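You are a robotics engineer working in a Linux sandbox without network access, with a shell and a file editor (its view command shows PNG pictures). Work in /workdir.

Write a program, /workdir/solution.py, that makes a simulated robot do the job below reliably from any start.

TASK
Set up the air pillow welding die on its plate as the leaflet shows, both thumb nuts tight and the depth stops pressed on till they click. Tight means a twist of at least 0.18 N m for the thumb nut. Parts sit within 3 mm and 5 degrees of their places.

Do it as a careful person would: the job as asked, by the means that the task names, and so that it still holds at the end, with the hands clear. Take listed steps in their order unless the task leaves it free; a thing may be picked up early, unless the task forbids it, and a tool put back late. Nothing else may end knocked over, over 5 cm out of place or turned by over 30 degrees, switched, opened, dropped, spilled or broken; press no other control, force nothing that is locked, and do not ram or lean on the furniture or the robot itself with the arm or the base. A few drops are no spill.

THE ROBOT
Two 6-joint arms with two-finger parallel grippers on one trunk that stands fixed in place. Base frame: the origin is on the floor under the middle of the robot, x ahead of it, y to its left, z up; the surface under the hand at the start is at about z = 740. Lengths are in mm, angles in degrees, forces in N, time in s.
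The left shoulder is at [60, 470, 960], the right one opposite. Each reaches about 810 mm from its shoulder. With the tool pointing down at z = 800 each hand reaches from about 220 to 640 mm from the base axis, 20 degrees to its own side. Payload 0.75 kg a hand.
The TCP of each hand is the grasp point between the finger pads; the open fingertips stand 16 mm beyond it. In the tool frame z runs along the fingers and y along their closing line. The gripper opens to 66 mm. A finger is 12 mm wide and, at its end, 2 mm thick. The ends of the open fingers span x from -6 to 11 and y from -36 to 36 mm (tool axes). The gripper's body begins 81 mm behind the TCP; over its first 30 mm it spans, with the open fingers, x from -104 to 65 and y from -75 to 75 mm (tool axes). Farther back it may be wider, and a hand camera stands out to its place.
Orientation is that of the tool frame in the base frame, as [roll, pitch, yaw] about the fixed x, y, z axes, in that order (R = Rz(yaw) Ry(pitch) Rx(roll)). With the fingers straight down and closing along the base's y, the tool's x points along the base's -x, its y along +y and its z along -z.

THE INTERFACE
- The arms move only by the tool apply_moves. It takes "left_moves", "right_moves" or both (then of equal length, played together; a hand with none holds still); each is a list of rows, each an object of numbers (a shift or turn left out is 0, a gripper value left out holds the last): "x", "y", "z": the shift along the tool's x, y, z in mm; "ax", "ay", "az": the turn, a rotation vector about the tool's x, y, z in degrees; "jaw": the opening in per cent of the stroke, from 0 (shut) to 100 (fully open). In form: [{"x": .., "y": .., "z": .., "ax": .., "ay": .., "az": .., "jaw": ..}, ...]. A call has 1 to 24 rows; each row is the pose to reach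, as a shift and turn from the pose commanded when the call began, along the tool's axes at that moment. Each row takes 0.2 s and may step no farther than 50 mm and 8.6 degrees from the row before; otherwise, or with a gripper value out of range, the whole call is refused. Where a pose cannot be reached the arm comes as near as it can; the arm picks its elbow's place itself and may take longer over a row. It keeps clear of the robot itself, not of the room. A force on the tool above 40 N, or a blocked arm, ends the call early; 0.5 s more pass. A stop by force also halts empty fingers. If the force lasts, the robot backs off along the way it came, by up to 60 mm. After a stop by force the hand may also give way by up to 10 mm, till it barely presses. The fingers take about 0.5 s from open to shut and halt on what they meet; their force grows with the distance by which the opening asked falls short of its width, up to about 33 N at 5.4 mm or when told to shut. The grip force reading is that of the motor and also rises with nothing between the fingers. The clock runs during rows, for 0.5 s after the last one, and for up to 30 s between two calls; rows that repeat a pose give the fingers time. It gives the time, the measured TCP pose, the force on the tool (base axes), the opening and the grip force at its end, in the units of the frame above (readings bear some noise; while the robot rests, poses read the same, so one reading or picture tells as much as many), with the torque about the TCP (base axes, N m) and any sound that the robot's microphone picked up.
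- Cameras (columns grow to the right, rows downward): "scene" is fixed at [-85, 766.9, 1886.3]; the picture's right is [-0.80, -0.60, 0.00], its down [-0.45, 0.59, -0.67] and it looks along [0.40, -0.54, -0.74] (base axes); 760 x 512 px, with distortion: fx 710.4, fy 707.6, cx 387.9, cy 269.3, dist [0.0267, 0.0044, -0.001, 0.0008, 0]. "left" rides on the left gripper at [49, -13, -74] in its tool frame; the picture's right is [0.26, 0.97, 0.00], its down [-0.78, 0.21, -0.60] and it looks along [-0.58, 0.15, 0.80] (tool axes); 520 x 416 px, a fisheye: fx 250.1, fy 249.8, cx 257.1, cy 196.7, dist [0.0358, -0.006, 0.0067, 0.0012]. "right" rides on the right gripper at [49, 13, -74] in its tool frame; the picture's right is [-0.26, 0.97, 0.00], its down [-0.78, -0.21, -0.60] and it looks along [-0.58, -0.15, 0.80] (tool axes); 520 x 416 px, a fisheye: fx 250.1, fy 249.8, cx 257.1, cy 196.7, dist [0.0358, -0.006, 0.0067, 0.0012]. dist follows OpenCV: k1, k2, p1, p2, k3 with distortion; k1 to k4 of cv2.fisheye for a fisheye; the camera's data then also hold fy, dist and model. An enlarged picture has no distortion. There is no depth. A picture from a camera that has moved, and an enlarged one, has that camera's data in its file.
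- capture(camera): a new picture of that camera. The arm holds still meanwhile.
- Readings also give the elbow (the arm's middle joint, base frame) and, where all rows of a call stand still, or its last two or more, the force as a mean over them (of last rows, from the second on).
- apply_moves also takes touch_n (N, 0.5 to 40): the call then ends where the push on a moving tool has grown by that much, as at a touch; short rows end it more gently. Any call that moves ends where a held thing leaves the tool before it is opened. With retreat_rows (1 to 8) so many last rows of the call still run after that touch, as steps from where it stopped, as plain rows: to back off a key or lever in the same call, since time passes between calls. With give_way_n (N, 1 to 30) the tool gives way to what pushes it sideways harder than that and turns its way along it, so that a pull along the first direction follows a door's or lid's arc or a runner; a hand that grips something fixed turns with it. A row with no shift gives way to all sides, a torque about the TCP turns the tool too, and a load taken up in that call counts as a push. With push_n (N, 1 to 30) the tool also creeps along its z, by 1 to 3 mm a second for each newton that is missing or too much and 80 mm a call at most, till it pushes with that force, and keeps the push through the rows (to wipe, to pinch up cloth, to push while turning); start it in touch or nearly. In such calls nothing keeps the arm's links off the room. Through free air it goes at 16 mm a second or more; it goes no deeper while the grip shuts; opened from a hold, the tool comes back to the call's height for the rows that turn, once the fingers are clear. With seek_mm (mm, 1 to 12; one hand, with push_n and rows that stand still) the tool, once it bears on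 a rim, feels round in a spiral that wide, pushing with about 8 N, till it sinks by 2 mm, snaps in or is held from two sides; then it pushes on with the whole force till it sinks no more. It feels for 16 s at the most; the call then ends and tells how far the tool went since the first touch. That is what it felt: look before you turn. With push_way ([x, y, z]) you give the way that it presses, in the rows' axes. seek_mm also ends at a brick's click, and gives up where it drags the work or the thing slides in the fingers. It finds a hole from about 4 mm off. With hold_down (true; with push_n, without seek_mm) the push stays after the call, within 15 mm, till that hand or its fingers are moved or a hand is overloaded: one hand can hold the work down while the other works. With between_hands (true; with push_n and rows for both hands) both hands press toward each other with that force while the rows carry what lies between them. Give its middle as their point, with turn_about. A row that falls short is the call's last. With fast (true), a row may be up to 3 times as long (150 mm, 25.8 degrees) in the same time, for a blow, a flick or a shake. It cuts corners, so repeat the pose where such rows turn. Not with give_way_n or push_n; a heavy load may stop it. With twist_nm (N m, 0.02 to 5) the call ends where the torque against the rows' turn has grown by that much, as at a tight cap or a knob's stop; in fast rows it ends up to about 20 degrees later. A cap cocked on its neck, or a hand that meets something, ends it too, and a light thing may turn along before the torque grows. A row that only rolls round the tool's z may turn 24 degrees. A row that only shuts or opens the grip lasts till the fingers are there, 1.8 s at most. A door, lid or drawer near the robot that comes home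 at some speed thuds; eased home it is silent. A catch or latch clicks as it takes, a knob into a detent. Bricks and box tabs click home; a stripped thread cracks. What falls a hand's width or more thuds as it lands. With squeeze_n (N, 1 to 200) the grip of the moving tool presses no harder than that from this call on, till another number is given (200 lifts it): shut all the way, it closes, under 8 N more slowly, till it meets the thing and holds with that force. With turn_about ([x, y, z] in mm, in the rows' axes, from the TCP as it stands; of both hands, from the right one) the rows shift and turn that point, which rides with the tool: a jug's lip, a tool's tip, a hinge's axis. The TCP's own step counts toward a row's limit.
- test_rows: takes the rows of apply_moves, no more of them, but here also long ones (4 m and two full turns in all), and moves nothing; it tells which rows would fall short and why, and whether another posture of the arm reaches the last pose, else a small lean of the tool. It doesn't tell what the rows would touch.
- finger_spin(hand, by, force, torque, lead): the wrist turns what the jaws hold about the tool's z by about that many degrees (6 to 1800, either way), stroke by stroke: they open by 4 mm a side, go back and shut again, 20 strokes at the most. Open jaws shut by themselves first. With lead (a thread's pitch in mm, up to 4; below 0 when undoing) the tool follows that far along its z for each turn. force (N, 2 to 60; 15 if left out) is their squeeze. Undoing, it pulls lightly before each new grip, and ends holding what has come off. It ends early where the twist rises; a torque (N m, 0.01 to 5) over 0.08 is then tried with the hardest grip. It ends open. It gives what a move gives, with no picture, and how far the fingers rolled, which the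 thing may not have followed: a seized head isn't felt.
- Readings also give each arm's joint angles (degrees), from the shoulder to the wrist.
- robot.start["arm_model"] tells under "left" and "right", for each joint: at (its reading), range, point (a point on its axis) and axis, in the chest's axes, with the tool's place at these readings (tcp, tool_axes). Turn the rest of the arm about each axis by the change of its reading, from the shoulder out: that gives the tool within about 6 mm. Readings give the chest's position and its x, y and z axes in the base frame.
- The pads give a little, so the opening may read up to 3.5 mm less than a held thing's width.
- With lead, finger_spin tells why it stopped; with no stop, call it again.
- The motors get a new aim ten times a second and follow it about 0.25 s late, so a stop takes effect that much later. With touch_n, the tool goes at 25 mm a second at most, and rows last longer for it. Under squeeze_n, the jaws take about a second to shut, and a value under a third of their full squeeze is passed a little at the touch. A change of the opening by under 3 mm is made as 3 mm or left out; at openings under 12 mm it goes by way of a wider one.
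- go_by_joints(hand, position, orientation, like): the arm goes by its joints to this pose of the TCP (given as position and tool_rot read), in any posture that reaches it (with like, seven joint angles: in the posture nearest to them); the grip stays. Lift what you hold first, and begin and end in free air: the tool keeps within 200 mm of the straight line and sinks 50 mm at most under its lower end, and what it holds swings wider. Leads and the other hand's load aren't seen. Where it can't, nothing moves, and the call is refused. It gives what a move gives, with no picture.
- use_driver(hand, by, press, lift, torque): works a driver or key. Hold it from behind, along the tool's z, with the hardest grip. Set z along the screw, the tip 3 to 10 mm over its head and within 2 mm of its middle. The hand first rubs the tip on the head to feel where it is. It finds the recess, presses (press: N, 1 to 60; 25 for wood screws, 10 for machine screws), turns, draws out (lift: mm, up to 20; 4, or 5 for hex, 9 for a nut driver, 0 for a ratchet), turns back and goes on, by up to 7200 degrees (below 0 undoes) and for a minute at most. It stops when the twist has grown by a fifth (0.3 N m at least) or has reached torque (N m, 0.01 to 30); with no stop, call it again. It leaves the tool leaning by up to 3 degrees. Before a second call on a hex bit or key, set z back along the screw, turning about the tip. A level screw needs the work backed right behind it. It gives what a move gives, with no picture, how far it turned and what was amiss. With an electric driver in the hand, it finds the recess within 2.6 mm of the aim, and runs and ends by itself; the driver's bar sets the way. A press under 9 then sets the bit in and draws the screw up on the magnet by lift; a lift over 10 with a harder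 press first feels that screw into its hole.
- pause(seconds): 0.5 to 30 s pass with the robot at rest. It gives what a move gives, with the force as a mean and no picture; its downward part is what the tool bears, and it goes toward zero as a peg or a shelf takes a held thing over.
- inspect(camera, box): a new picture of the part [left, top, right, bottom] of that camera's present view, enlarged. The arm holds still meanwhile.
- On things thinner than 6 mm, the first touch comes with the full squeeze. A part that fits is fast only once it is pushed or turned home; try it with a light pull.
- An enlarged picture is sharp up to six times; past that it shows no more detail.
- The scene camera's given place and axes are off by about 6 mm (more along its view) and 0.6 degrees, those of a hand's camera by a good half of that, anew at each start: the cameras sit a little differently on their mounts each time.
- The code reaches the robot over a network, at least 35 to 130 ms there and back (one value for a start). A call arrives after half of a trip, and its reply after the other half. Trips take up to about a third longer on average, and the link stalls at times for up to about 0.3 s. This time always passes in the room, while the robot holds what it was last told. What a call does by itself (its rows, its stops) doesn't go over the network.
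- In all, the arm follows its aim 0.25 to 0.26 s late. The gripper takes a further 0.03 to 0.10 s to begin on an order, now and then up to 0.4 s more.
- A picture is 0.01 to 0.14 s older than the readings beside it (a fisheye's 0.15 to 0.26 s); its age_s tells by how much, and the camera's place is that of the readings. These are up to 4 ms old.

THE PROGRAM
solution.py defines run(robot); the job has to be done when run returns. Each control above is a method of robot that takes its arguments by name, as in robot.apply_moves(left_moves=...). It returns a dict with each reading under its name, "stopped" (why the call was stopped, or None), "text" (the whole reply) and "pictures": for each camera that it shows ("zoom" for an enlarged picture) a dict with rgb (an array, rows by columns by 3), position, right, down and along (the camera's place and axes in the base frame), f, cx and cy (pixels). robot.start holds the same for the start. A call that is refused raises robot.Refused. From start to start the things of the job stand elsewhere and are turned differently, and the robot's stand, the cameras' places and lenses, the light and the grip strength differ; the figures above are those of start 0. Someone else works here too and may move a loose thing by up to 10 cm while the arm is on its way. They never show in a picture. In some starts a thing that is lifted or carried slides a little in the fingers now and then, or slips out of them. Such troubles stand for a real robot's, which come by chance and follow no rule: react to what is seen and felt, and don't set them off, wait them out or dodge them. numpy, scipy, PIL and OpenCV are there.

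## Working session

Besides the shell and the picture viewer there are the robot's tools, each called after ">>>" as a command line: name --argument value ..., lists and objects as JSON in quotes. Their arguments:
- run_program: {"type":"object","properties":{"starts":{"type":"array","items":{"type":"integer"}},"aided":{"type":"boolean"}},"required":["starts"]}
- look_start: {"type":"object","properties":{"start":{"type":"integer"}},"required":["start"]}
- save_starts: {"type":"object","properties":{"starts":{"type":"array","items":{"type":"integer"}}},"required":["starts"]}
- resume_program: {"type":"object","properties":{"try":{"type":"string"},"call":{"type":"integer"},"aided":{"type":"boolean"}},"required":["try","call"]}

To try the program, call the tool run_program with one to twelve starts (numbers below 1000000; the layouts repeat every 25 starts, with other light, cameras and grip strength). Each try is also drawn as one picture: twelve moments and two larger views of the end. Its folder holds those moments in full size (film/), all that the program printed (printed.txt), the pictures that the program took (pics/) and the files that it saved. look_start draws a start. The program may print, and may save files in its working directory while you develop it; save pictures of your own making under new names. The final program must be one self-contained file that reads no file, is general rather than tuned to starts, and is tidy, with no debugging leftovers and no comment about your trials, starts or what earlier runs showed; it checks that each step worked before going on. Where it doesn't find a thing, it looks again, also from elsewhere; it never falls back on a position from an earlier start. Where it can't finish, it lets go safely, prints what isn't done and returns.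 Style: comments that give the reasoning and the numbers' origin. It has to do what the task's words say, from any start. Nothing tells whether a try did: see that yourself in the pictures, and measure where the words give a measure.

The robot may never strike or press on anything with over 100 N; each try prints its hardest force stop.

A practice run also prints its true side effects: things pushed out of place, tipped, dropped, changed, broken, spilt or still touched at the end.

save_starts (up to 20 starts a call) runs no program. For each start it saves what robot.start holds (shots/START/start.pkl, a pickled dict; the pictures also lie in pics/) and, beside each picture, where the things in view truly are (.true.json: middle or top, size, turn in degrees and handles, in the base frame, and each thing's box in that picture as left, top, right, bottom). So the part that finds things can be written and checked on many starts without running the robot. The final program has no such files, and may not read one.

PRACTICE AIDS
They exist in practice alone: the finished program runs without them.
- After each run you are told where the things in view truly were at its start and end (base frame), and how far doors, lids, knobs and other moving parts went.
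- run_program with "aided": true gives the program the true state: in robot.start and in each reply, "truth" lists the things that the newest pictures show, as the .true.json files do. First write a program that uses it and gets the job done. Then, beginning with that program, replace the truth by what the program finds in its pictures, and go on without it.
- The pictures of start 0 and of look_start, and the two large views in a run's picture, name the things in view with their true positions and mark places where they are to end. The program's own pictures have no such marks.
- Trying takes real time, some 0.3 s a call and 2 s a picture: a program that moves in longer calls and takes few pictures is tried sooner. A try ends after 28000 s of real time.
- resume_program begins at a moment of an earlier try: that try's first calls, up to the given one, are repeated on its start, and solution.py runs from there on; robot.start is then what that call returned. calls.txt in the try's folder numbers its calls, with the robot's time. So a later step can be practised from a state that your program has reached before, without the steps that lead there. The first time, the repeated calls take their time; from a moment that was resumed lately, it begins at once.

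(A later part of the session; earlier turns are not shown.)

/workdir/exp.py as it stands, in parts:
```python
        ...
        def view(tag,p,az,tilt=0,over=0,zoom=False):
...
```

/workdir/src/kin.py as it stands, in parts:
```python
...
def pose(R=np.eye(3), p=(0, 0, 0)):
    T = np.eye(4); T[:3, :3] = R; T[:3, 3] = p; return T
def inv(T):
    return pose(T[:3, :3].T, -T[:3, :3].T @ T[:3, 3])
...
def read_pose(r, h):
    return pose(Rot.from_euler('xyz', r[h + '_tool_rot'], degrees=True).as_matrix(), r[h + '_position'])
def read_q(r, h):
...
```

View /workdir/pics/a.png

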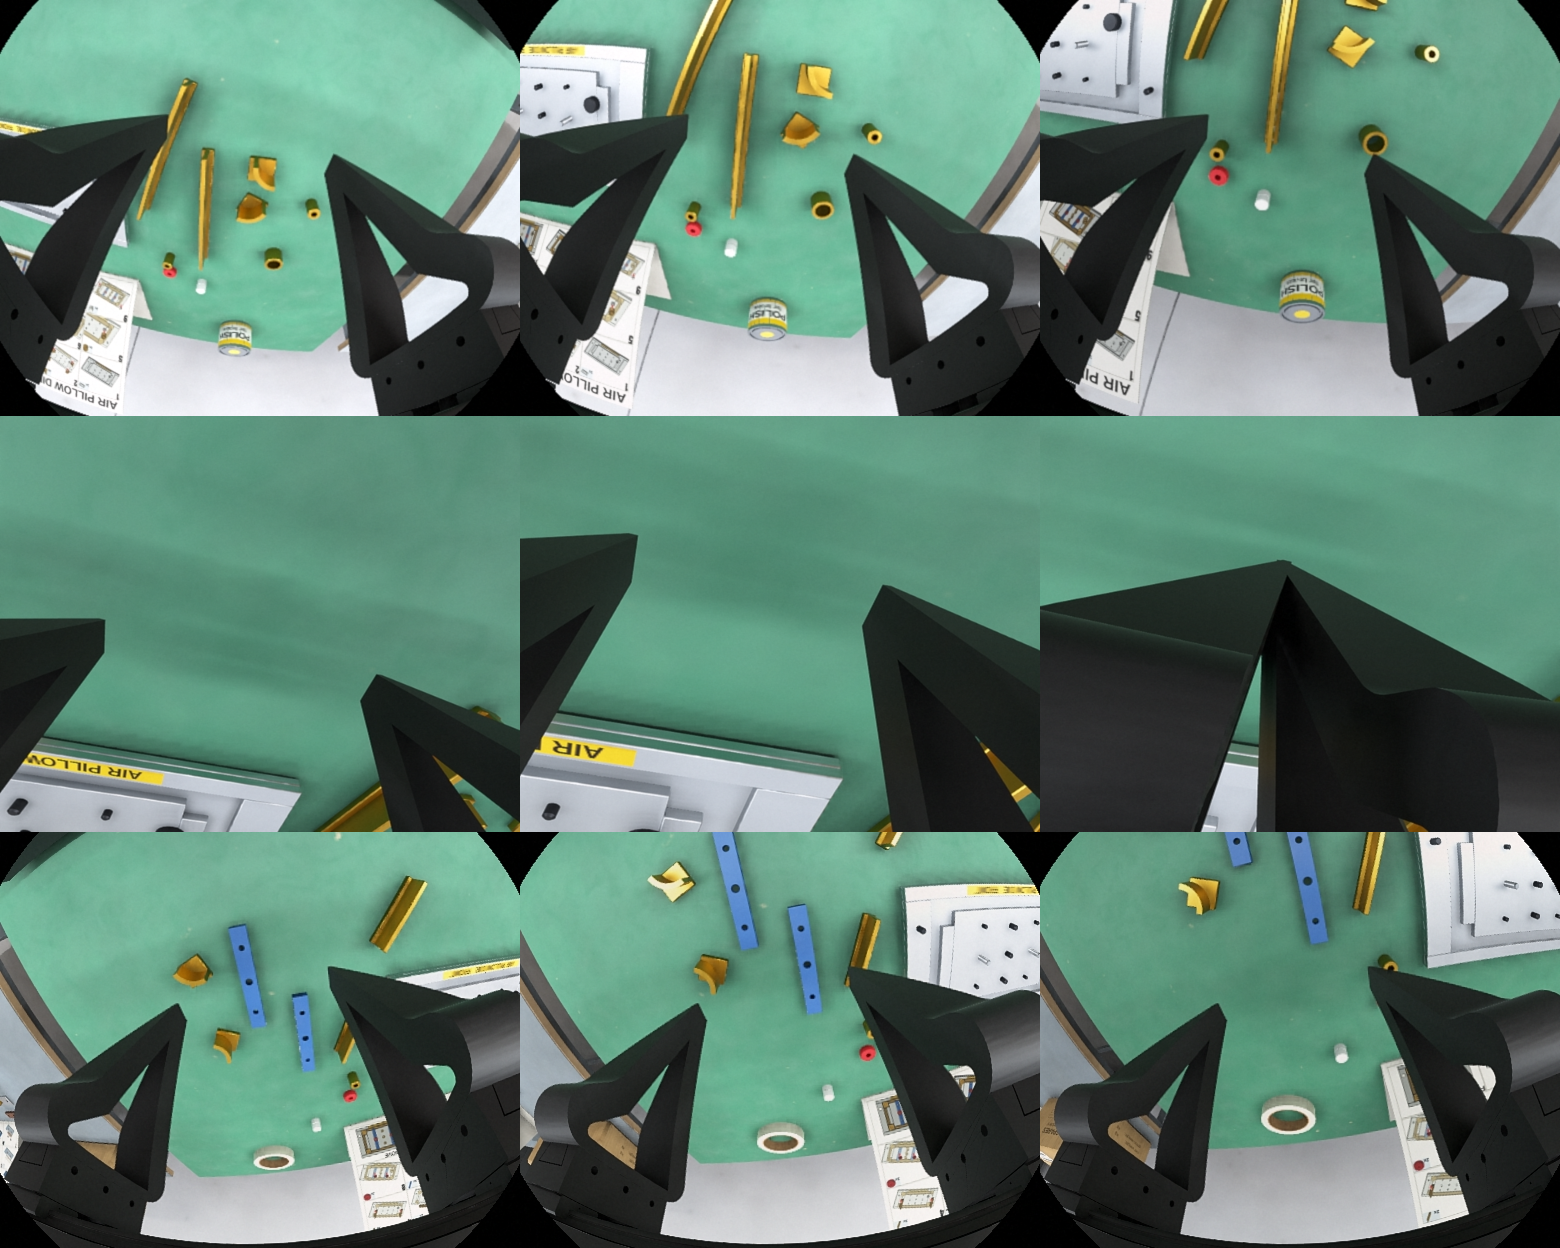

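```bash
cd /workdir; cat > src/vis.py <<'E'
from scipy.spatial import ConvexHull
from scipy.special import expit

# ---------------------------------------------------------------- shapes
class Piece:
    """A convex lump of one colour: its planes (for rays) and edges (for outlines)."""
    def __init__(self, points, colour, hole=False):
        self.points, self.colour, self.hole = np.array(points, float), colour, hole
        hull = ConvexHull(self.points)
        self.planes, face = np.unique(np.round(hull.equations, 4) + 0.0, axis=0, return_inverse=True)
        face = face.ravel()
        edges = [(s[k - 1], s[k - 2], face[i], face[j])
                 for i, s in enumerate(hull.simplices) for k, j in enumerate(hull.neighbors[i])
                 if j > i and face[i] != face[j]]
        self.edges = np.array(edges)
        self.middle = (self.points.min(0) + self.points.max(0)) / 2
        self.radius = np.linalg.norm(self.points - self.middle, axis=1).max()


def box(x0, x1, y0, y1, z0, z1, colour, bevel=0.0):
    lo, hi = np.minimum([x0, y0, z0], [x1, y1, z1]), np.maximum([x0, y0, z0], [x1, y1, z1])
    signs = np.array([[i, j, k] for i in (-1, 1) for j in (-1, 1) for k in (-1, 1)])
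    return Piece([(lo + hi) / 2 + s * ((hi - lo) / 2 - bevel * (1 - e)) for s in signs for e in np.eye(3)], colour)


def peg(x, y, r, z0, z1, colour, top=0.0, foot=0.0, hole=False):
    a = np.radians(np.arange(0, 360, 10))
    rings = [(r - foot, z0), (r, z0 + foot), (r, z1 - top), (r - top, z1)]
    return Piece([(x + q * np.cos(t), y + q * np.sin(t), z) for q, z in rings for t in a], colour, hole)


def arc_wall(x, y, r0, r1, z0, z1, n=9):
    a = np.radians(np.linspace(0, 90, n + 1))
    return [Piece([(x + r * np.cos(t), y + r * np.sin(t), z) for r in (r0, r1) for t in a[i:i + 2] for z in (z0, z1)],
                  'brass') for i in range(n)]


def rule(half):
    return [box(-half, half, -8, 8, 0, 8, 'brass', 0.8), box(-half, half, -3, 3, 6, 34, 'brass', 0.6)]


def finger(side):
    outline = [(4.5, 16, 0), (-4.5, 16, 0), (4.5, 16, 1.2), (-4.5, 16, 1.2),
               (26, -40, 0), (-26, -40, 0), (26, -40, 20), (-26, -40, 20)]
    return Piece([(x, side * y, z) for x, z, y in outline], 'dark')


SHAPES = {
    'corner': [box(-17, 17, -17, 17, 0, 8, 'brass', 0.8)] + arc_wall(-17, -17, 23, 29, 6, 34),
    'long': rule(103),
    'short': rule(48),
    'ring': [peg(0, 0, 15, 0, 26, 'brass', 0.6, 0.6)],
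    'button': [peg(0, 0, 9, 0, 26, 'brass', 0.6, 0.6)],
    'bar': [box(-71, 71, -10, 10, 0, 10, 'blue', 0.3)],
    'nut': [peg(0, 0, 13, 0, 14, 'red', 1, 1)],
    'stop': [peg(0, 0, 9, 0, 24, 'pale', 0.8, 0.8)],
    'plate': [box(-100, 100, -172, 172, 0, 8, 'pale', 0.6)]
             + [box(84 * s, 100 * s, -172, 172, 7, 16, 'pale', 0.6) for s in (-1, 1)]
             + [box(-90, 90, 139 * s, 172 * s, 7, 16, 'pale', 0.6) for s in (-1, 1)]
             + [box(-66, 66, -103, 103, 7, 16, 'pale'), box(-48, 48, -121, 121, 7, 16, 'pale')]
             + [peg(x, y, 3, 15, 25, 'dark', 1.2) for x in (-45, 45) for y in (-55, 55)]
             + [peg(x, 0, 4, 15, 29, 'dark', 1.2) for x in (-42, 0, 42)]
             + [peg(50 * s, 156 * s, 4, 15, 29, 'dark', 1.2) for s in (-1, 1)]
             + [peg(-26, 99, 10.5, 15, 26, 'dark', 1.2)]
             + [peg(0, y, 4, 15, 39, 'pale', 1.2) for y in (-55, 55)],
}


# ---------------------------------------------------------------- pictures
class View:
    """A picture with its lens; `pose` is where the camera is believed to be."""
    def __init__(self, picture, camera_pose=None):
        self.rgb = picture['rgb'].astype(np.float32)
        self.f = np.array([picture['f'], picture.get('fy', picture['f'])])
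        self.c = np.array([picture['cx'], picture['cy']])
        self.model, self.dist = picture.get('model'), picture.get('dist')
        axes = np.stack([picture[k] for k in ('right', 'down', 'along')], 1)
        self.given = pose(Rot.from_matrix(axes).as_matrix(), picture['position'])
        self.pose = self.given if camera_pose is None else camera_pose

    def project(self, P):
        P = (P - self.pose[:3, 3]) @ self.pose[:3, :3]
        r = np.maximum(np.hypot(P[..., 0], P[..., 1]), 1e-9)
        t = np.minimum(np.arctan2(r, P[..., 2]), 1.4)
        if self.model == 'fisheye':
            t = t * np.polyval([*self.dist[::-1], 1], t * t)
        else:
            t = np.tan(t)
        return self.c + self.f * P[..., :2] * (t / r)[..., None]

    def at(self, uv):
        uv = uv.astype(np.float32)
        return cv2.remap(self.rgb, uv[..., 0], uv[..., 1], cv2.INTER_LINEAR)

    def inside(self, uv, margin=3):
        h, w = self.rgb.shape[:2]
        ok = (uv > margin).all(-1) & (uv[..., 0] < w - 1 - margin) & (uv[..., 1] < h - 1 - margin)
        if self.model == 'fisheye':
            ok &= np.linalg.norm(uv - self.c, axis=-1) < 258
        return ok


def move(T, P):
    return P @ T[:3, :3].T + T[:3, 3]


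def first_hits(eye, rays, bodies):
    """Distance and colour of what each ray from `eye` meets first among bodies (pieces, pose)."""
    depth, colour = np.full(len(rays), np.inf), np.full(len(rays), 'green', dtype=object)
    for pieces, T in bodies:
        o, d = move(inv(T), eye), rays @ T[:3, :3]
        for p in pieces:
            to = p.middle - o
            near = np.flatnonzero(to @ to - np.maximum(d @ to, 0) ** 2 < p.radius ** 2 + 1)
            if p.hole or not len(near):
                continue
            slope = d[near] @ p.planes[:, :3].T
            slope[slope == 0] = 1e-12
            t = -(p.planes[:, :3] @ o + p.planes[:, 3]) / slope
            enter, leave = np.where(slope < 0, t, -np.inf).max(1), np.where(slope > 0, t, np.inf).min(1)
            hit = (enter < leave) & (enter > 0) & (enter < depth[near])
            depth[near[hit]], colour[near[hit]] = enter[hit], p.colour
    return depth, colour


def unit(v):
    return v / np.linalg.norm(v, axis=-1, keepdims=True)


def outline(view, bodies, others=(), spacing=4.0):
    """Visible points where the bodies' colour should end: places, outward normals, colours in and out, body."""
    eye = view.pose[:3, 3]
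    P, N, inner, owner = [], [], [], []
    for b, (pieces, T) in enumerate(bodies):
        o = move(inv(T), eye)
        for p in pieces:
            front = p.planes[:, :3] @ o + p.planes[:, 3] > 0
            e = p.edges[front[p.edges[:, 2]] != front[p.edges[:, 3]]]
            if not len(e):
                continue
            a, along = p.points[e[:, 0]], p.points[e[:, 1]] - p.points[e[:, 0]]
            angle = np.linalg.norm(unit(a + along - o) - unit(a - o), axis=1)
            ends = np.r_[0, np.cumsum(angle)]
            at = np.arange(0.5, ends[-1] * view.f[0] / spacing) * spacing / view.f[0]
            i = np.minimum(np.searchsorted(ends, at) - 1, len(e) - 1)
            q = a[i] + along[i] * ((at - ends[i]) / angle[i])[:, None]
            n = unit(np.cross(along[i], q - o))
            n *= np.sign(((q - p.points.mean(0)) * n).sum(1))[:, None]
            P.append(move(T, q)), N.append(n @ T[:3, :3].T)
            inner += [p.colour] * len(q)
            owner += [(b, pieces.index(p))] * len(q)
    P, N, inner, owner = np.vstack(P), np.vstack(N), np.array(inner, dtype=object), np.array(owner).reshape(-1, 2)
    keep = view.inside(view.project(P))
    P, N, inner, owner = P[keep], N[keep], inner[keep], owner[keep]
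    far = np.linalg.norm(P - eye, axis=1)
    px = (far / view.f[0])[:, None]
    everything = list(bodies) + list(others)
    d_out, outer = first_hits(eye, unit(P + 1.5 * px * N - eye), everything)
    d_in, seen = first_hits(eye, unit(P - 0.7 * px * N - eye), everything)
    keep = (seen == inner) & (outer != inner) & (d_out > far - 1.5) & (np.isfinite(d_in))
    return P[keep], N[keep], inner[keep], outer[keep], owner[keep]
E
cat > devlib.py <<'E'
import sys,json,glob,time
exec(open('/workdir/src/kin.py').read()); exec(open('/workdir/src/vis.py').read())
np.set_printoptions(suppress=True,linewidth=200,precision=2)
def loadpic(p):
    c=json.load(open(p[:-4]+'.json')); c['rgb']=cv2.imread(p)[:,:,::-1]; return c
def draw(view,P,sc=1,col=(0,0,255),im=None):
    if im is None: im=cv2.resize(np.clip(view.rgb[:,:,::-1],0,255).astype(np.uint8),None,fx=sc,fy=sc,interpolation=cv2.INTER_CUBIC)
    for u in (view.project(P)+.5)*sc-.5: cv2.circle(im,(int(round(u[0]*8)),int(round(u[1]*8))),6,col,-1,cv2.LINE_AA,3)
    return im
def grid(ims,n,out='/workdir/pics/a.png'):
    h=max(i.shape[0] for i in ims); w=max(i.shape[1] for i in ims)
    ims=[np.pad(i,((0,h-i.shape[0]),(0,w-i.shape[1]),(0,0))) for i in ims]
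    while len(ims)%n: ims.append(np.zeros_like(ims[0]))
    cv2.imwrite(out,np.vstack([np.hstack(ims[i:i+n]) for i in range(0,len(ims),n)]))
def pics(L,tag=None,hand=None):
    out=[];t=None
    for i,(n,k,r,c) in enumerate(L):
        if n=='mark': t=k; continue
        if 'left_position' in r: last=r
        if n in('capture','inspect') and (tag is None or t==tag) and (hand is None or k['camera']==hand):
            out.append((k['camera'],list(r['pictures'].values())[0],last,i))
    return out
E
python3 - <<'E'
exec(open('devlib.py').read())
L=pickle.load(open('runs/008_start3/log.pkl','rb'))
ims=[]
for h,p,r,i in [pics(L,None,'left')[j] for j in (1,2,11,13,15,22)]:
    v=View(p); t=time.time(); P,N,a,b,o=outline(v,[(SHAPES['plate'],pose(p=(555,0,740)))]); print(time.time()-t,len(P))
    im=draw(v,P); T=read_pose(r,h); w=r[h+'_width']
    P=outline(v,[([finger(s)],T@pose(p=(0,s*w/2,0))) for s in (1,-1)])[0]
    ims.append(draw(v,P,col=(255,0,255),im=im))
grid(ims,3)
E
```

```text
0.004664182662963867 117
0.0037784576416015625 67
0.0055389404296875 337
0.005746364593505859 325
0.00637507438659668 394
0.00614166259765625 288
```

View /workdir/pics/a.png

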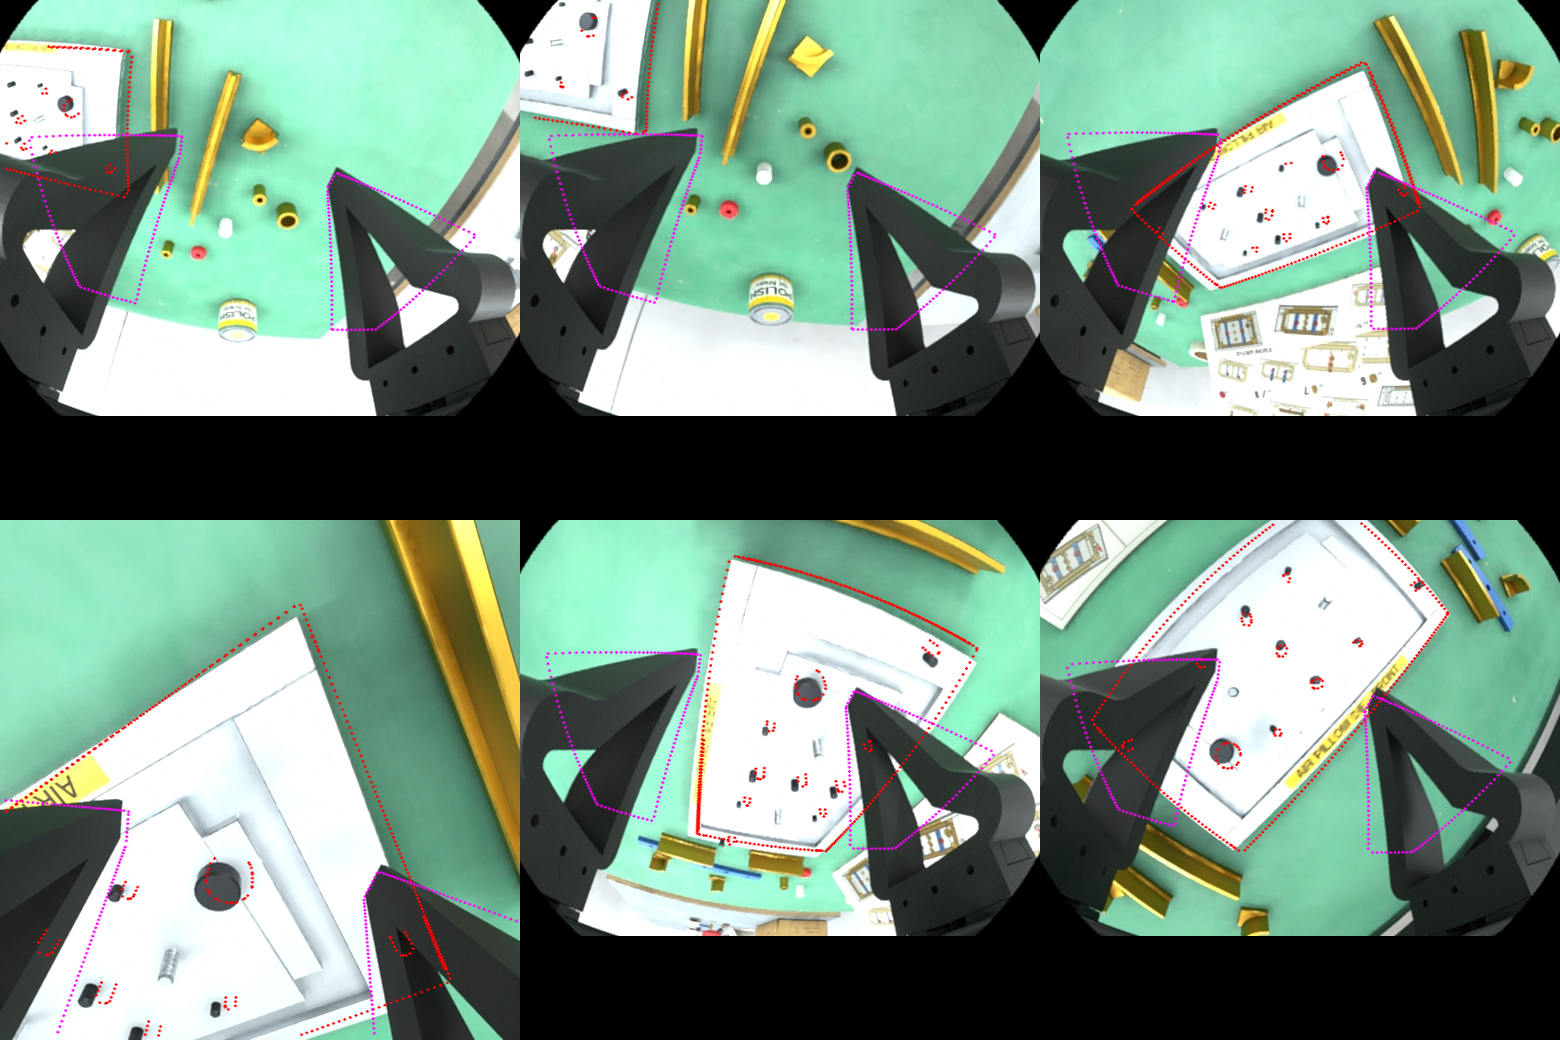

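```bash
cd /workdir; ls -la . src runs; cat src/kin.py
```

```text
.:
total 56
drwxr-xr-x  7 agent agent 4096 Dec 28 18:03 .
drwxr-xr-x 22 root  root  4096 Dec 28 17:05 ..
-rw-r--r--  1 agent agent  607 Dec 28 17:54 an1.py
-rw-r--r--  1 agent agent 1265 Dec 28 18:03 devlib.py
-rw-r--r--  1 agent agent 1752 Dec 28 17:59 exp.py
-rw-r--r--  1 agent agent  601 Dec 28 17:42 mont.py
drwxr-xr-x  2 agent agent 4096 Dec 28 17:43 pics
drwxr-xr-x 14 agent agent 4096 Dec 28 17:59 runs
drwxr-xr-x 22 agent agent 4096 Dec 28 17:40 shots
-rw-r--r--  1 agent agent 5904 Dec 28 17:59 solution.py
drwxr-xr-x  2 agent agent 4096 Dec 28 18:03 src
drwxr-xr-x  3 agent agent 4096 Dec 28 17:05 start0

runs:
total 56
drwxr-xr-x 14 agent agent 4096 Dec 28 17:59 .
drwxr-xr-x  7 agent agent 4096 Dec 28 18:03 ..
drwxr-xr-x  4 agent agent 4096 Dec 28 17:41 002_start17
drwxr-xr-x  4 agent agent 4096 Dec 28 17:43 003_start1
drwxr-xr-x  4 agent agent 4096 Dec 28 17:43 003_start10
drwxr-xr-x  4 agent agent 4096 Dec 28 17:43 003_start11
drwxr-xr-x  4 agent agent 4096 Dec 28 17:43 003_start15
drwxr-xr-x  4 agent agent 4096 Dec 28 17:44 004_start0
drwxr-xr-x  4 agent agent 4096 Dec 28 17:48 005_start14
drwxr-xr-x  4 agent agent 4096 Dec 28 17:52 006_start11
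drwxr-xr-x  4 agent agent 4096 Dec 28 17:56 007_start11
drwxr-xr-x  4 agent agent 4096 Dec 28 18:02 008_start0
drwxr-xr-x  4 agent agent 4096 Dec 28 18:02 008_start16
drwxr-xr-x  4 agent agent 4096 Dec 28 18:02 008_start3

src:
total 24
drwxr-xr-x 2 agent agent 4096 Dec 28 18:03 .
drwxr-xr-x 7 agent agent 4096 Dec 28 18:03 ..
-rw-r--r-- 1 agent agent 1598 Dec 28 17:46 dev.py
-rw-r--r-- 1 agent agent 2554 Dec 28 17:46 kin.py
-rw-r--r-- 1 agent agent 7780 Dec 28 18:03 vis.py
import numpy as np, cv2, pickle
from scipy.spatial.transform import Rotation as Rot

SIDE = {'left': 1, 'right': -1}
UPPER = np.array([59.55, 300.0]); FORE = 300.0; HAND = 199.7
def rx(a):
    c, s = np.cos(np.radians(a)), np.sin(np.radians(a)); return np.array([[1, 0, 0], [0, c, -s], [0, s, c]])
def ry(a):
    c, s = np.cos(np.radians(a)), np.sin(np.radians(a)); return np.array([[c, 0, s], [0, 1, 0], [-s, 0, c]])
def rz(a):
    c, s = np.cos(np.radians(a)), np.sin(np.radians(a)); return np.array([[c, -s, 0], [s, c, 0], [0, 0, 1]])
def pose(R=np.eye(3), p=(0, 0, 0)):
    T = np.eye(4); T[:3, :3] = R; T[:3, 3] = p; return T
def inv(T):
    return pose(T[:3, :3].T, -T[:3, :3].T @ T[:3, 3])
def rotvec(R):
    return np.degrees(Rot.from_matrix(R).as_rotvec())
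def rotm(v):
    return cv2.Rodrigues(np.radians(np.asarray(v, float)))[0]
def wrap(a):
    return (a + 180) % 360 - 180
def fk(h, q):
    """q: six angles (waist, shoulder, elbow, roll, pitch, spin) as read"""
    s = SIDE[h]
    R = rz(-s * q[0]) @ ry(q[1])
    p = np.array([60, 470 * s, 960.]) + R @ [UPPER[0], 0, UPPER[1]]
    R = R @ ry(q[2] - 90)
    p = p + R[:, 0] * FORE
    R = R @ rx(-s * q[3]) @ ry(q[4]) @ rx(-s * q[5]) @ ry(90)
    return pose(R, p + R[:, 2] * HAND)
def ik(h, T, flip=False):
    s = SIDE[h]
    w = T[:3, 3] - T[:3, 2] * HAND - [60, 470 * s, 960.]
    d = np.linalg.norm(w); L = np.hypot(*UPPER); off = np.degrees(np.arctan2(*UPPER))
    if d >= L + FORE: return None
    az = np.degrees(np.arctan2(w[1], w[0])); el = np.degrees(np.arctan2(w[2], np.hypot(w[0], w[1])))
    bend = np.degrees(np.arccos((d * d - L * L - FORE ** 2) / (2 * L * FORE)))
    up = np.degrees(np.arccos((d * d + L * L - FORE ** 2) / (2 * L * d)))
    q1 = 90 - off - el - up; q2 = bend + off
    M = (rz(az) @ ry(q1 + q2 - 90)).T @ T[:3, :3] @ ry(-90)
    b = np.degrees(np.arccos(np.clip(M[0, 0], -1, 1)))
    a = np.degrees(np.arctan2(M[1, 0], -M[2, 0])); c = np.degrees(np.arctan2(M[0, 1], M[0, 2]))
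    if flip: a, b, c = wrap(a + 180), -b, wrap(c + 180)
    return np.array([-s * az, q1, q2, -s * a, b, -s * c])
def read_pose(r, h):
    return pose(Rot.from_euler('xyz', r[h + '_tool_rot'], degrees=True).as_matrix(), r[h + '_position'])
def read_q(r, h):
    return np.delete(r[h + '_joint angles'], 2)
def tool(az, tilt, over=False):
    """fingers lean toward azimuth az by tilt; over: camera on top"""
    R = rz(az) @ ry(180 - tilt)
    return R @ rz(180) if over else R
def reach(h, T):
    return np.linalg.norm(T[:3, 3] - T[:3, 2] * HAND - [60, 470 * SIDE[h], 960.])
```

```bash
cd /workdir; cat src/vis.py; cat src/dev.py; cat devlib.py; cat exp.py
```

```text
from scipy.spatial import ConvexHull
from scipy.special import expit

# ---------------------------------------------------------------- shapes
class Piece:
    """A convex lump of one colour: its planes (for rays) and edges (for outlines)."""
    def __init__(self, points, colour, hole=False):
        self.points, self.colour, self.hole = np.array(points, float), colour, hole
        hull = ConvexHull(self.points)
        self.planes, face = np.unique(np.round(hull.equations, 4) + 0.0, axis=0, return_inverse=True)
        face = face.ravel()
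        edges = [(s[k - 1], s[k - 2], face[i], face[j])
                 for i, s in enumerate(hull.simplices) for k, j in enumerate(hull.neighbors[i])
                 if j > i and face[i] != face[j]]
        self.edges = np.array(edges)
        self.middle = (self.points.min(0) + self.points.max(0)) / 2
        self.radius = np.linalg.norm(self.points - self.middle, axis=1).max()


def box(x0, x1, y0, y1, z0, z1, colour, bevel=0.0):
    lo, hi = np.minimum([x0, y0, z0], [x1, y1, z1]), np.maximum([x0, y0, z0], [x1, y1, z1])
    signs = np.array([[i, j, k] for i in (-1, 1) for j in (-1, 1) for k in (-1, 1)])
    return Piece([(lo + hi) / 2 + s * ((hi - lo) / 2 - bevel * (1 - e)) for s in signs for e in np.eye(3)], colour)


def peg(x, y, r, z0, z1, colour, top=0.0, foot=0.0, hole=False):
    a = np.radians(np.arange(0, 360, 10))
    rings = [(r - foot, z0), (r, z0 + foot), (r, z1 - top), (r - top, z1)]
    return Piece([(x + q * np.cos(t), y + q * np.sin(t), z) for q, z in rings for t in a], colour, hole)


def arc_wall(x, y, r0, r1, z0, z1, n=9):
    a = np.radians(np.linspace(0, 90, n + 1))
    return [Piece([(x + r * np.cos(t), y + r * np.sin(t), z) for r in (r0, r1) for t in a[i:i + 2] for z in (z0, z1)],
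                  'brass') for i in range(n)]


def rule(half):
    return [box(-half, half, -8, 8, 0, 8, 'brass', 0.8), box(-half, half, -3, 3, 6, 34, 'brass', 0.6)]


def finger(side):
    outline = [(4.5, 16, 0), (-4.5, 16, 0), (4.5, 16, 1.2), (-4.5, 16, 1.2),
               (26, -40, 0), (-26, -40, 0), (26, -40, 20), (-26, -40, 20)]
    return Piece([(x, side * y, z) for x, z, y in outline], 'dark')


SHAPES = {
    'corner': [box(-17, 17, -17, 17, 0, 8, 'brass', 0.8)] + arc_wall(-17, -17, 23, 29, 6, 34),
    'long': rule(103),
    'short': rule(48),
    'ring': [peg(0, 0, 15, 0, 26, 'brass', 0.6, 0.6)],
    'button': [peg(0, 0, 9, 0, 26, 'brass', 0.6, 0.6)],
    'bar': [box(-71, 71, -10, 10, 0, 10, 'blue', 0.3)],
    'nut': [peg(0, 0, 13, 0, 14, 'red', 1, 1)],
    'stop': [peg(0, 0, 9, 0, 24, 'pale', 0.8, 0.8)],
    'plate': [box(-100, 100, -172, 172, 0, 8, 'pale', 0.6)]
             + [box(84 * s, 100 * s, -172, 172, 7, 16, 'pale', 0.6) for s in (-1, 1)]
             + [box(-90, 90, 139 * s, 172 * s, 7, 16, 'pale', 0.6) for s in (-1, 1)]
             + [box(-66, 66, -103, 103, 7, 16, 'pale'), box(-48, 48, -121, 121, 7, 16, 'pale')]
             + [peg(x, y, 3, 15, 25, 'dark', 1.2) for x in (-45, 45) for y in (-55, 55)]
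             + [peg(x, 0, 4, 15, 29, 'dark', 1.2) for x in (-42, 0, 42)]
             + [peg(50 * s, 156 * s, 4, 15, 29, 'dark', 1.2) for s in (-1, 1)]
             + [peg(-26, 99, 10.5, 15, 26, 'dark', 1.2)]
             + [peg(0, y, 4, 15, 39, 'pale', 1.2) for y in (-55, 55)],
}


# ---------------------------------------------------------------- pictures
class View:
    """A picture with its lens; `pose` is where the camera is believed to be."""
    def __init__(self, picture, camera_pose=None):
        self.rgb = picture['rgb'].astype(np.float32)
        self.f = np.array([picture['f'], picture.get('fy', picture['f'])])
        self.c = np.array([picture['cx'], picture['cy']])
        self.model, self.dist = picture.get('model'), picture.get('dist')
        axes = np.stack([picture[k] for k in ('right', 'down', 'along')], 1)
        self.given = pose(Rot.from_matrix(axes).as_matrix(), picture['position'])
        self.pose = self.given if camera_pose is None else camera_pose

    def project(self, P):
        P = (P - self.pose[:3, 3]) @ self.pose[:3, :3]
        r = np.maximum(np.hypot(P[..., 0], P[..., 1]), 1e-9)
        t = np.minimum(np.arctan2(r, P[..., 2]), 1.4)
        if self.model == 'fisheye':
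            t = t * np.polyval([*self.dist[::-1], 1], t * t)
        else:
            t = np.tan(t)
        return self.c + self.f * P[..., :2] * (t / r)[..., None]

    def at(self, uv):
        uv = uv.astype(np.float32)
        return cv2.remap(self.rgb, uv[..., 0], uv[..., 1], cv2.INTER_LINEAR)

    def inside(self, uv, margin=3):
        h, w = self.rgb.shape[:2]
        ok = (uv > margin).all(-1) & (uv[..., 0] < w - 1 - margin) & (uv[..., 1] < h - 1 - margin)
        if self.model == 'fisheye':
            ok &= np.linalg.norm(uv - self.c, axis=-1) < 258
        return ok


def move(T, P):
    return P @ T[:3, :3].T + T[:3, 3]


def first_hits(eye, rays, bodies):
    """Distance and colour of what each ray from `eye` meets first among bodies (pieces, pose)."""
    depth, colour = np.full(len(rays), np.inf), np.full(len(rays), 'green', dtype=object)
    for pieces, T in bodies:
        o, d = move(inv(T), eye), rays @ T[:3, :3]
        for p in pieces:
            to = p.middle - o
            near = np.flatnonzero(to @ to - np.maximum(d @ to, 0) ** 2 < p.radius ** 2 + 1)
            if p.hole or not len(near):
                continue
            slope = d[near] @ p.planes[:, :3].T
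            slope[slope == 0] = 1e-12
            t = -(p.planes[:, :3] @ o + p.planes[:, 3]) / slope
            enter, leave = np.where(slope < 0, t, -np.inf).max(1), np.where(slope > 0, t, np.inf).min(1)
            hit = (enter < leave) & (enter > 0) & (enter < depth[near])
            depth[near[hit]], colour[near[hit]] = enter[hit], p.colour
    return depth, colour


def unit(v):
    return v / np.linalg.norm(v, axis=-1, keepdims=True)


def outline(view, bodies, others=(), spacing=4.0):
    """Visible points where the bodies' colour should end: places, outward normals, colours in and out, body."""
    eye = view.pose[:3, 3]
    P, N, inner, owner = [], [], [], []
    for b, (pieces, T) in enumerate(bodies):
        o = move(inv(T), eye)
        for p in pieces:
            front = p.planes[:, :3] @ o + p.planes[:, 3] > 0
            e = p.edges[front[p.edges[:, 2]] != front[p.edges[:, 3]]]
            if not len(e):
                continue
            a, along = p.points[e[:, 0]], p.points[e[:, 1]] - p.points[e[:, 0]]
            angle = np.linalg.norm(unit(a + along - o) - unit(a - o), axis=1)
            ends = np.r_[0, np.cumsum(angle)]
            at = np.arange(0.5, ends[-1] * view.f[0] / spacing) * spacing / view.f[0]
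            i = np.minimum(np.searchsorted(ends, at) - 1, len(e) - 1)
            q = a[i] + along[i] * ((at - ends[i]) / angle[i])[:, None]
            n = unit(np.cross(along[i], q - o))
            n *= np.sign(((q - p.points.mean(0)) * n).sum(1))[:, None]
            P.append(move(T, q)), N.append(n @ T[:3, :3].T)
            inner += [p.colour] * len(q)
            owner += [(b, pieces.index(p))] * len(q)
    P, N, inner, owner = np.vstack(P), np.vstack(N), np.array(inner, dtype=object), np.array(owner).reshape(-1, 2)
    keep = view.inside(view.project(P))
    P, N, inner, owner = P[keep], N[keep], inner[keep], owner[keep]
    far = np.linalg.norm(P - eye, axis=1)
    px = (far / view.f[0])[:, None]
    everything = list(bodies) + list(others)
    d_out, outer = first_hits(eye, unit(P + 1.5 * px * N - eye), everything)
    d_in, seen = first_hits(eye, unit(P - 0.7 * px * N - eye), everything)
    keep = (seen == inner) & (outer != inner) & (d_out > far - 1.5) & (np.isfinite(d_in))
    return P[keep], N[keep], inner[keep], outer[keep], owner[keep]
LOG=[]
class Dev:
    def __init__(s, robot):
        s.robot=robot; s.r=robot.start; s.cmd={h:read_pose(s.r,h) for h in SIDE}
        LOG.append(('start',{},robot.start,dict(s.cmd)))
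    def call(s,n,**k):
        r=getattr(s.robot,n)(**k)
        if 'left_position' in r: s.r=r
        LOG.append((n,k,r,dict(s.cmd)))
        if r['stopped']: print(len(LOG)-1,'STOP',r['stopped'])
        return r
    def goj(s,h,T):
        s.cmd[h]=T
        return s.call('go_by_joints',hand=h,position=T[:3,3].tolist(),orientation=Rot.from_matrix(T[:3,:3]).as_euler('xyz',degrees=True).tolist())
    def rows(s,h,Ts,jaw=None,**k):
        I=inv(s.cmd[h]); rows=[]
        for T in Ts:
            D=I@T; row=dict(zip(('x','y','z','ax','ay','az'),[*map(float,D[:3,3]),*map(float,rotvec(D[:3,:3]))]))
            if jaw is not None: row['jaw']=jaw
            rows.append(row)
        s.cmd[h]=Ts[-1]
        return s.call('apply_moves',**{h+'_moves':rows},**k)
    def line(s,h,T,step=30,turn=8,hold=0,**k):
        A=s.cmd[h]; v=rotvec(A[:3,:3].T@T[:3,:3]); d=T[:3,3]-A[:3,3]
        n=max(1,int(np.ceil(max(np.linalg.norm(d)/step,np.linalg.norm(v)/turn))))
        Ts=[pose(A[:3,:3]@rotm(v*i/n),A[:3,3]+d*i/n) for i in range(1,n+1)]+[T]*hold
        for i in range(0,len(Ts),24):
            r=s.rows(h,Ts[i:i+24],**k)
            if r['stopped']: break
        return r
    def jaw(s,h,j,n=3,**k): return s.rows(h,[s.cmd[h]]*n,jaw=j,**k)
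    def now(s,h): return read_pose(s.r,h)
    def save(s): pickle.dump(LOG,open('log.pkl','wb'))
def run(robot):
    d=Dev(robot)
    try: exp(d)
    finally: d.save()
import sys,json,glob,time
exec(open('/workdir/src/kin.py').read()); exec(open('/workdir/src/vis.py').read())
np.set_printoptions(suppress=True,linewidth=200,precision=2)
def loadpic(p):
    c=json.load(open(p[:-4]+'.json')); c['rgb']=cv2.imread(p)[:,:,::-1]; return c
def draw(view,P,sc=1,col=(0,0,255),im=None):
    if im is None: im=cv2.resize(np.clip(view.rgb[:,:,::-1],0,255).astype(np.uint8),None,fx=sc,fy=sc,interpolation=cv2.INTER_CUBIC)
    for u in (view.project(P)+.5)*sc-.5: cv2.circle(im,(int(round(u[0]*8)),int(round(u[1]*8))),6,col,-1,cv2.LINE_AA,3)
    return im
def grid(ims,n,out='/workdir/pics/a.png'):
    h=max(i.shape[0] for i in ims); w=max(i.shape[1] for i in ims)
    ims=[np.pad(i,((0,h-i.shape[0]),(0,w-i.shape[1]),(0,0))) for i in ims]
    while len(ims)%n: ims.append(np.zeros_like(ims[0]))
    cv2.imwrite(out,np.vstack([np.hstack(ims[i:i+n]) for i in range(0,len(ims),n)]))
def pics(L,tag=None,hand=None):
    out=[];t=None
    for i,(n,k,r,c) in enumerate(L):
        if n=='mark': t=k; continue
        if 'left_position' in r: last=r
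        if n in('capture','inspect') and (tag is None or t==tag) and (hand is None or k['camera']==hand):
            out.append((k['camera'],list(r['pictures'].values())[0],last,i))
    return out
def exp(d):
    def mark(s): LOG.append(('mark',s,{},{}))
    for h,s in SIDE.items():
        d.goj(h,pose(tool(0,0),[280,480*s,980]))
    for h,s in SIDE.items():
        def view(tag,p,az,tilt=0,over=0,zoom=False):
            T=pose(tool(az*s,tilt,over),[p[0],p[1]*s,p[2]])
            q=ik(h,T); q0=ik(h,d.cmd[h])
            if q is None or np.abs(q[3:]).max()>172: print('skip',tag,p,az); return
            if np.abs(q-q0).max()>70:
                U=d.cmd[h].copy(); U[2,3]=max(U[2,3],900)
                if reach(h,U)<600: d.line(h,U)
                U=T.copy(); U[2,3]=max(U[2,3],900); d.goj(h,U)
            d.line(h,T,hold=2); mark(tag); d.call('capture',camera=h)
            if zoom: d.call('inspect',camera=h,box=[130,30,390,238])
        for x in (350,470,570): view('survey',(x,320,960),0)
        view('finger',(330,100,860),0,zoom=True)
        for j in (60,25,0):
            d.jaw(h,j); d.call('capture',camera=h); d.call('inspect',camera=h,box=[160,90,360,250])
        d.jaw(h,100)
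        view('plate',(450,100,930),-45)
        view('plate',(500,130,850),-45,zoom=True)
        view('plate',(500,130,850),0)
        view('plate',(500,130,850),-90)
        view('plate',(470,130,900),-135)
        view('plate',(420,60,870),0)
        view('plate',(380,20,900),0,10)
        view('plate',(540,50,850),-43,25)
        view('plate',(560,220,880),-90)
        view('plate',(440,280,920),-60,10)
        view('plate',(530,30,900),-60,35,1,zoom=True)
        view('plate',(555,0,850),-62,40,1)
        view('plate',(480,30,850),-90,45,1)
        view('plate',(520,120,850),-80,15,1)
        view('plate',(520,120,850),0,15,1)
        d.line(h,pose(d.cmd[h][:3,:3],[430,200*s,950]))
        d.goj(h,pose(tool(0,0),[280,480*s,980]))
```

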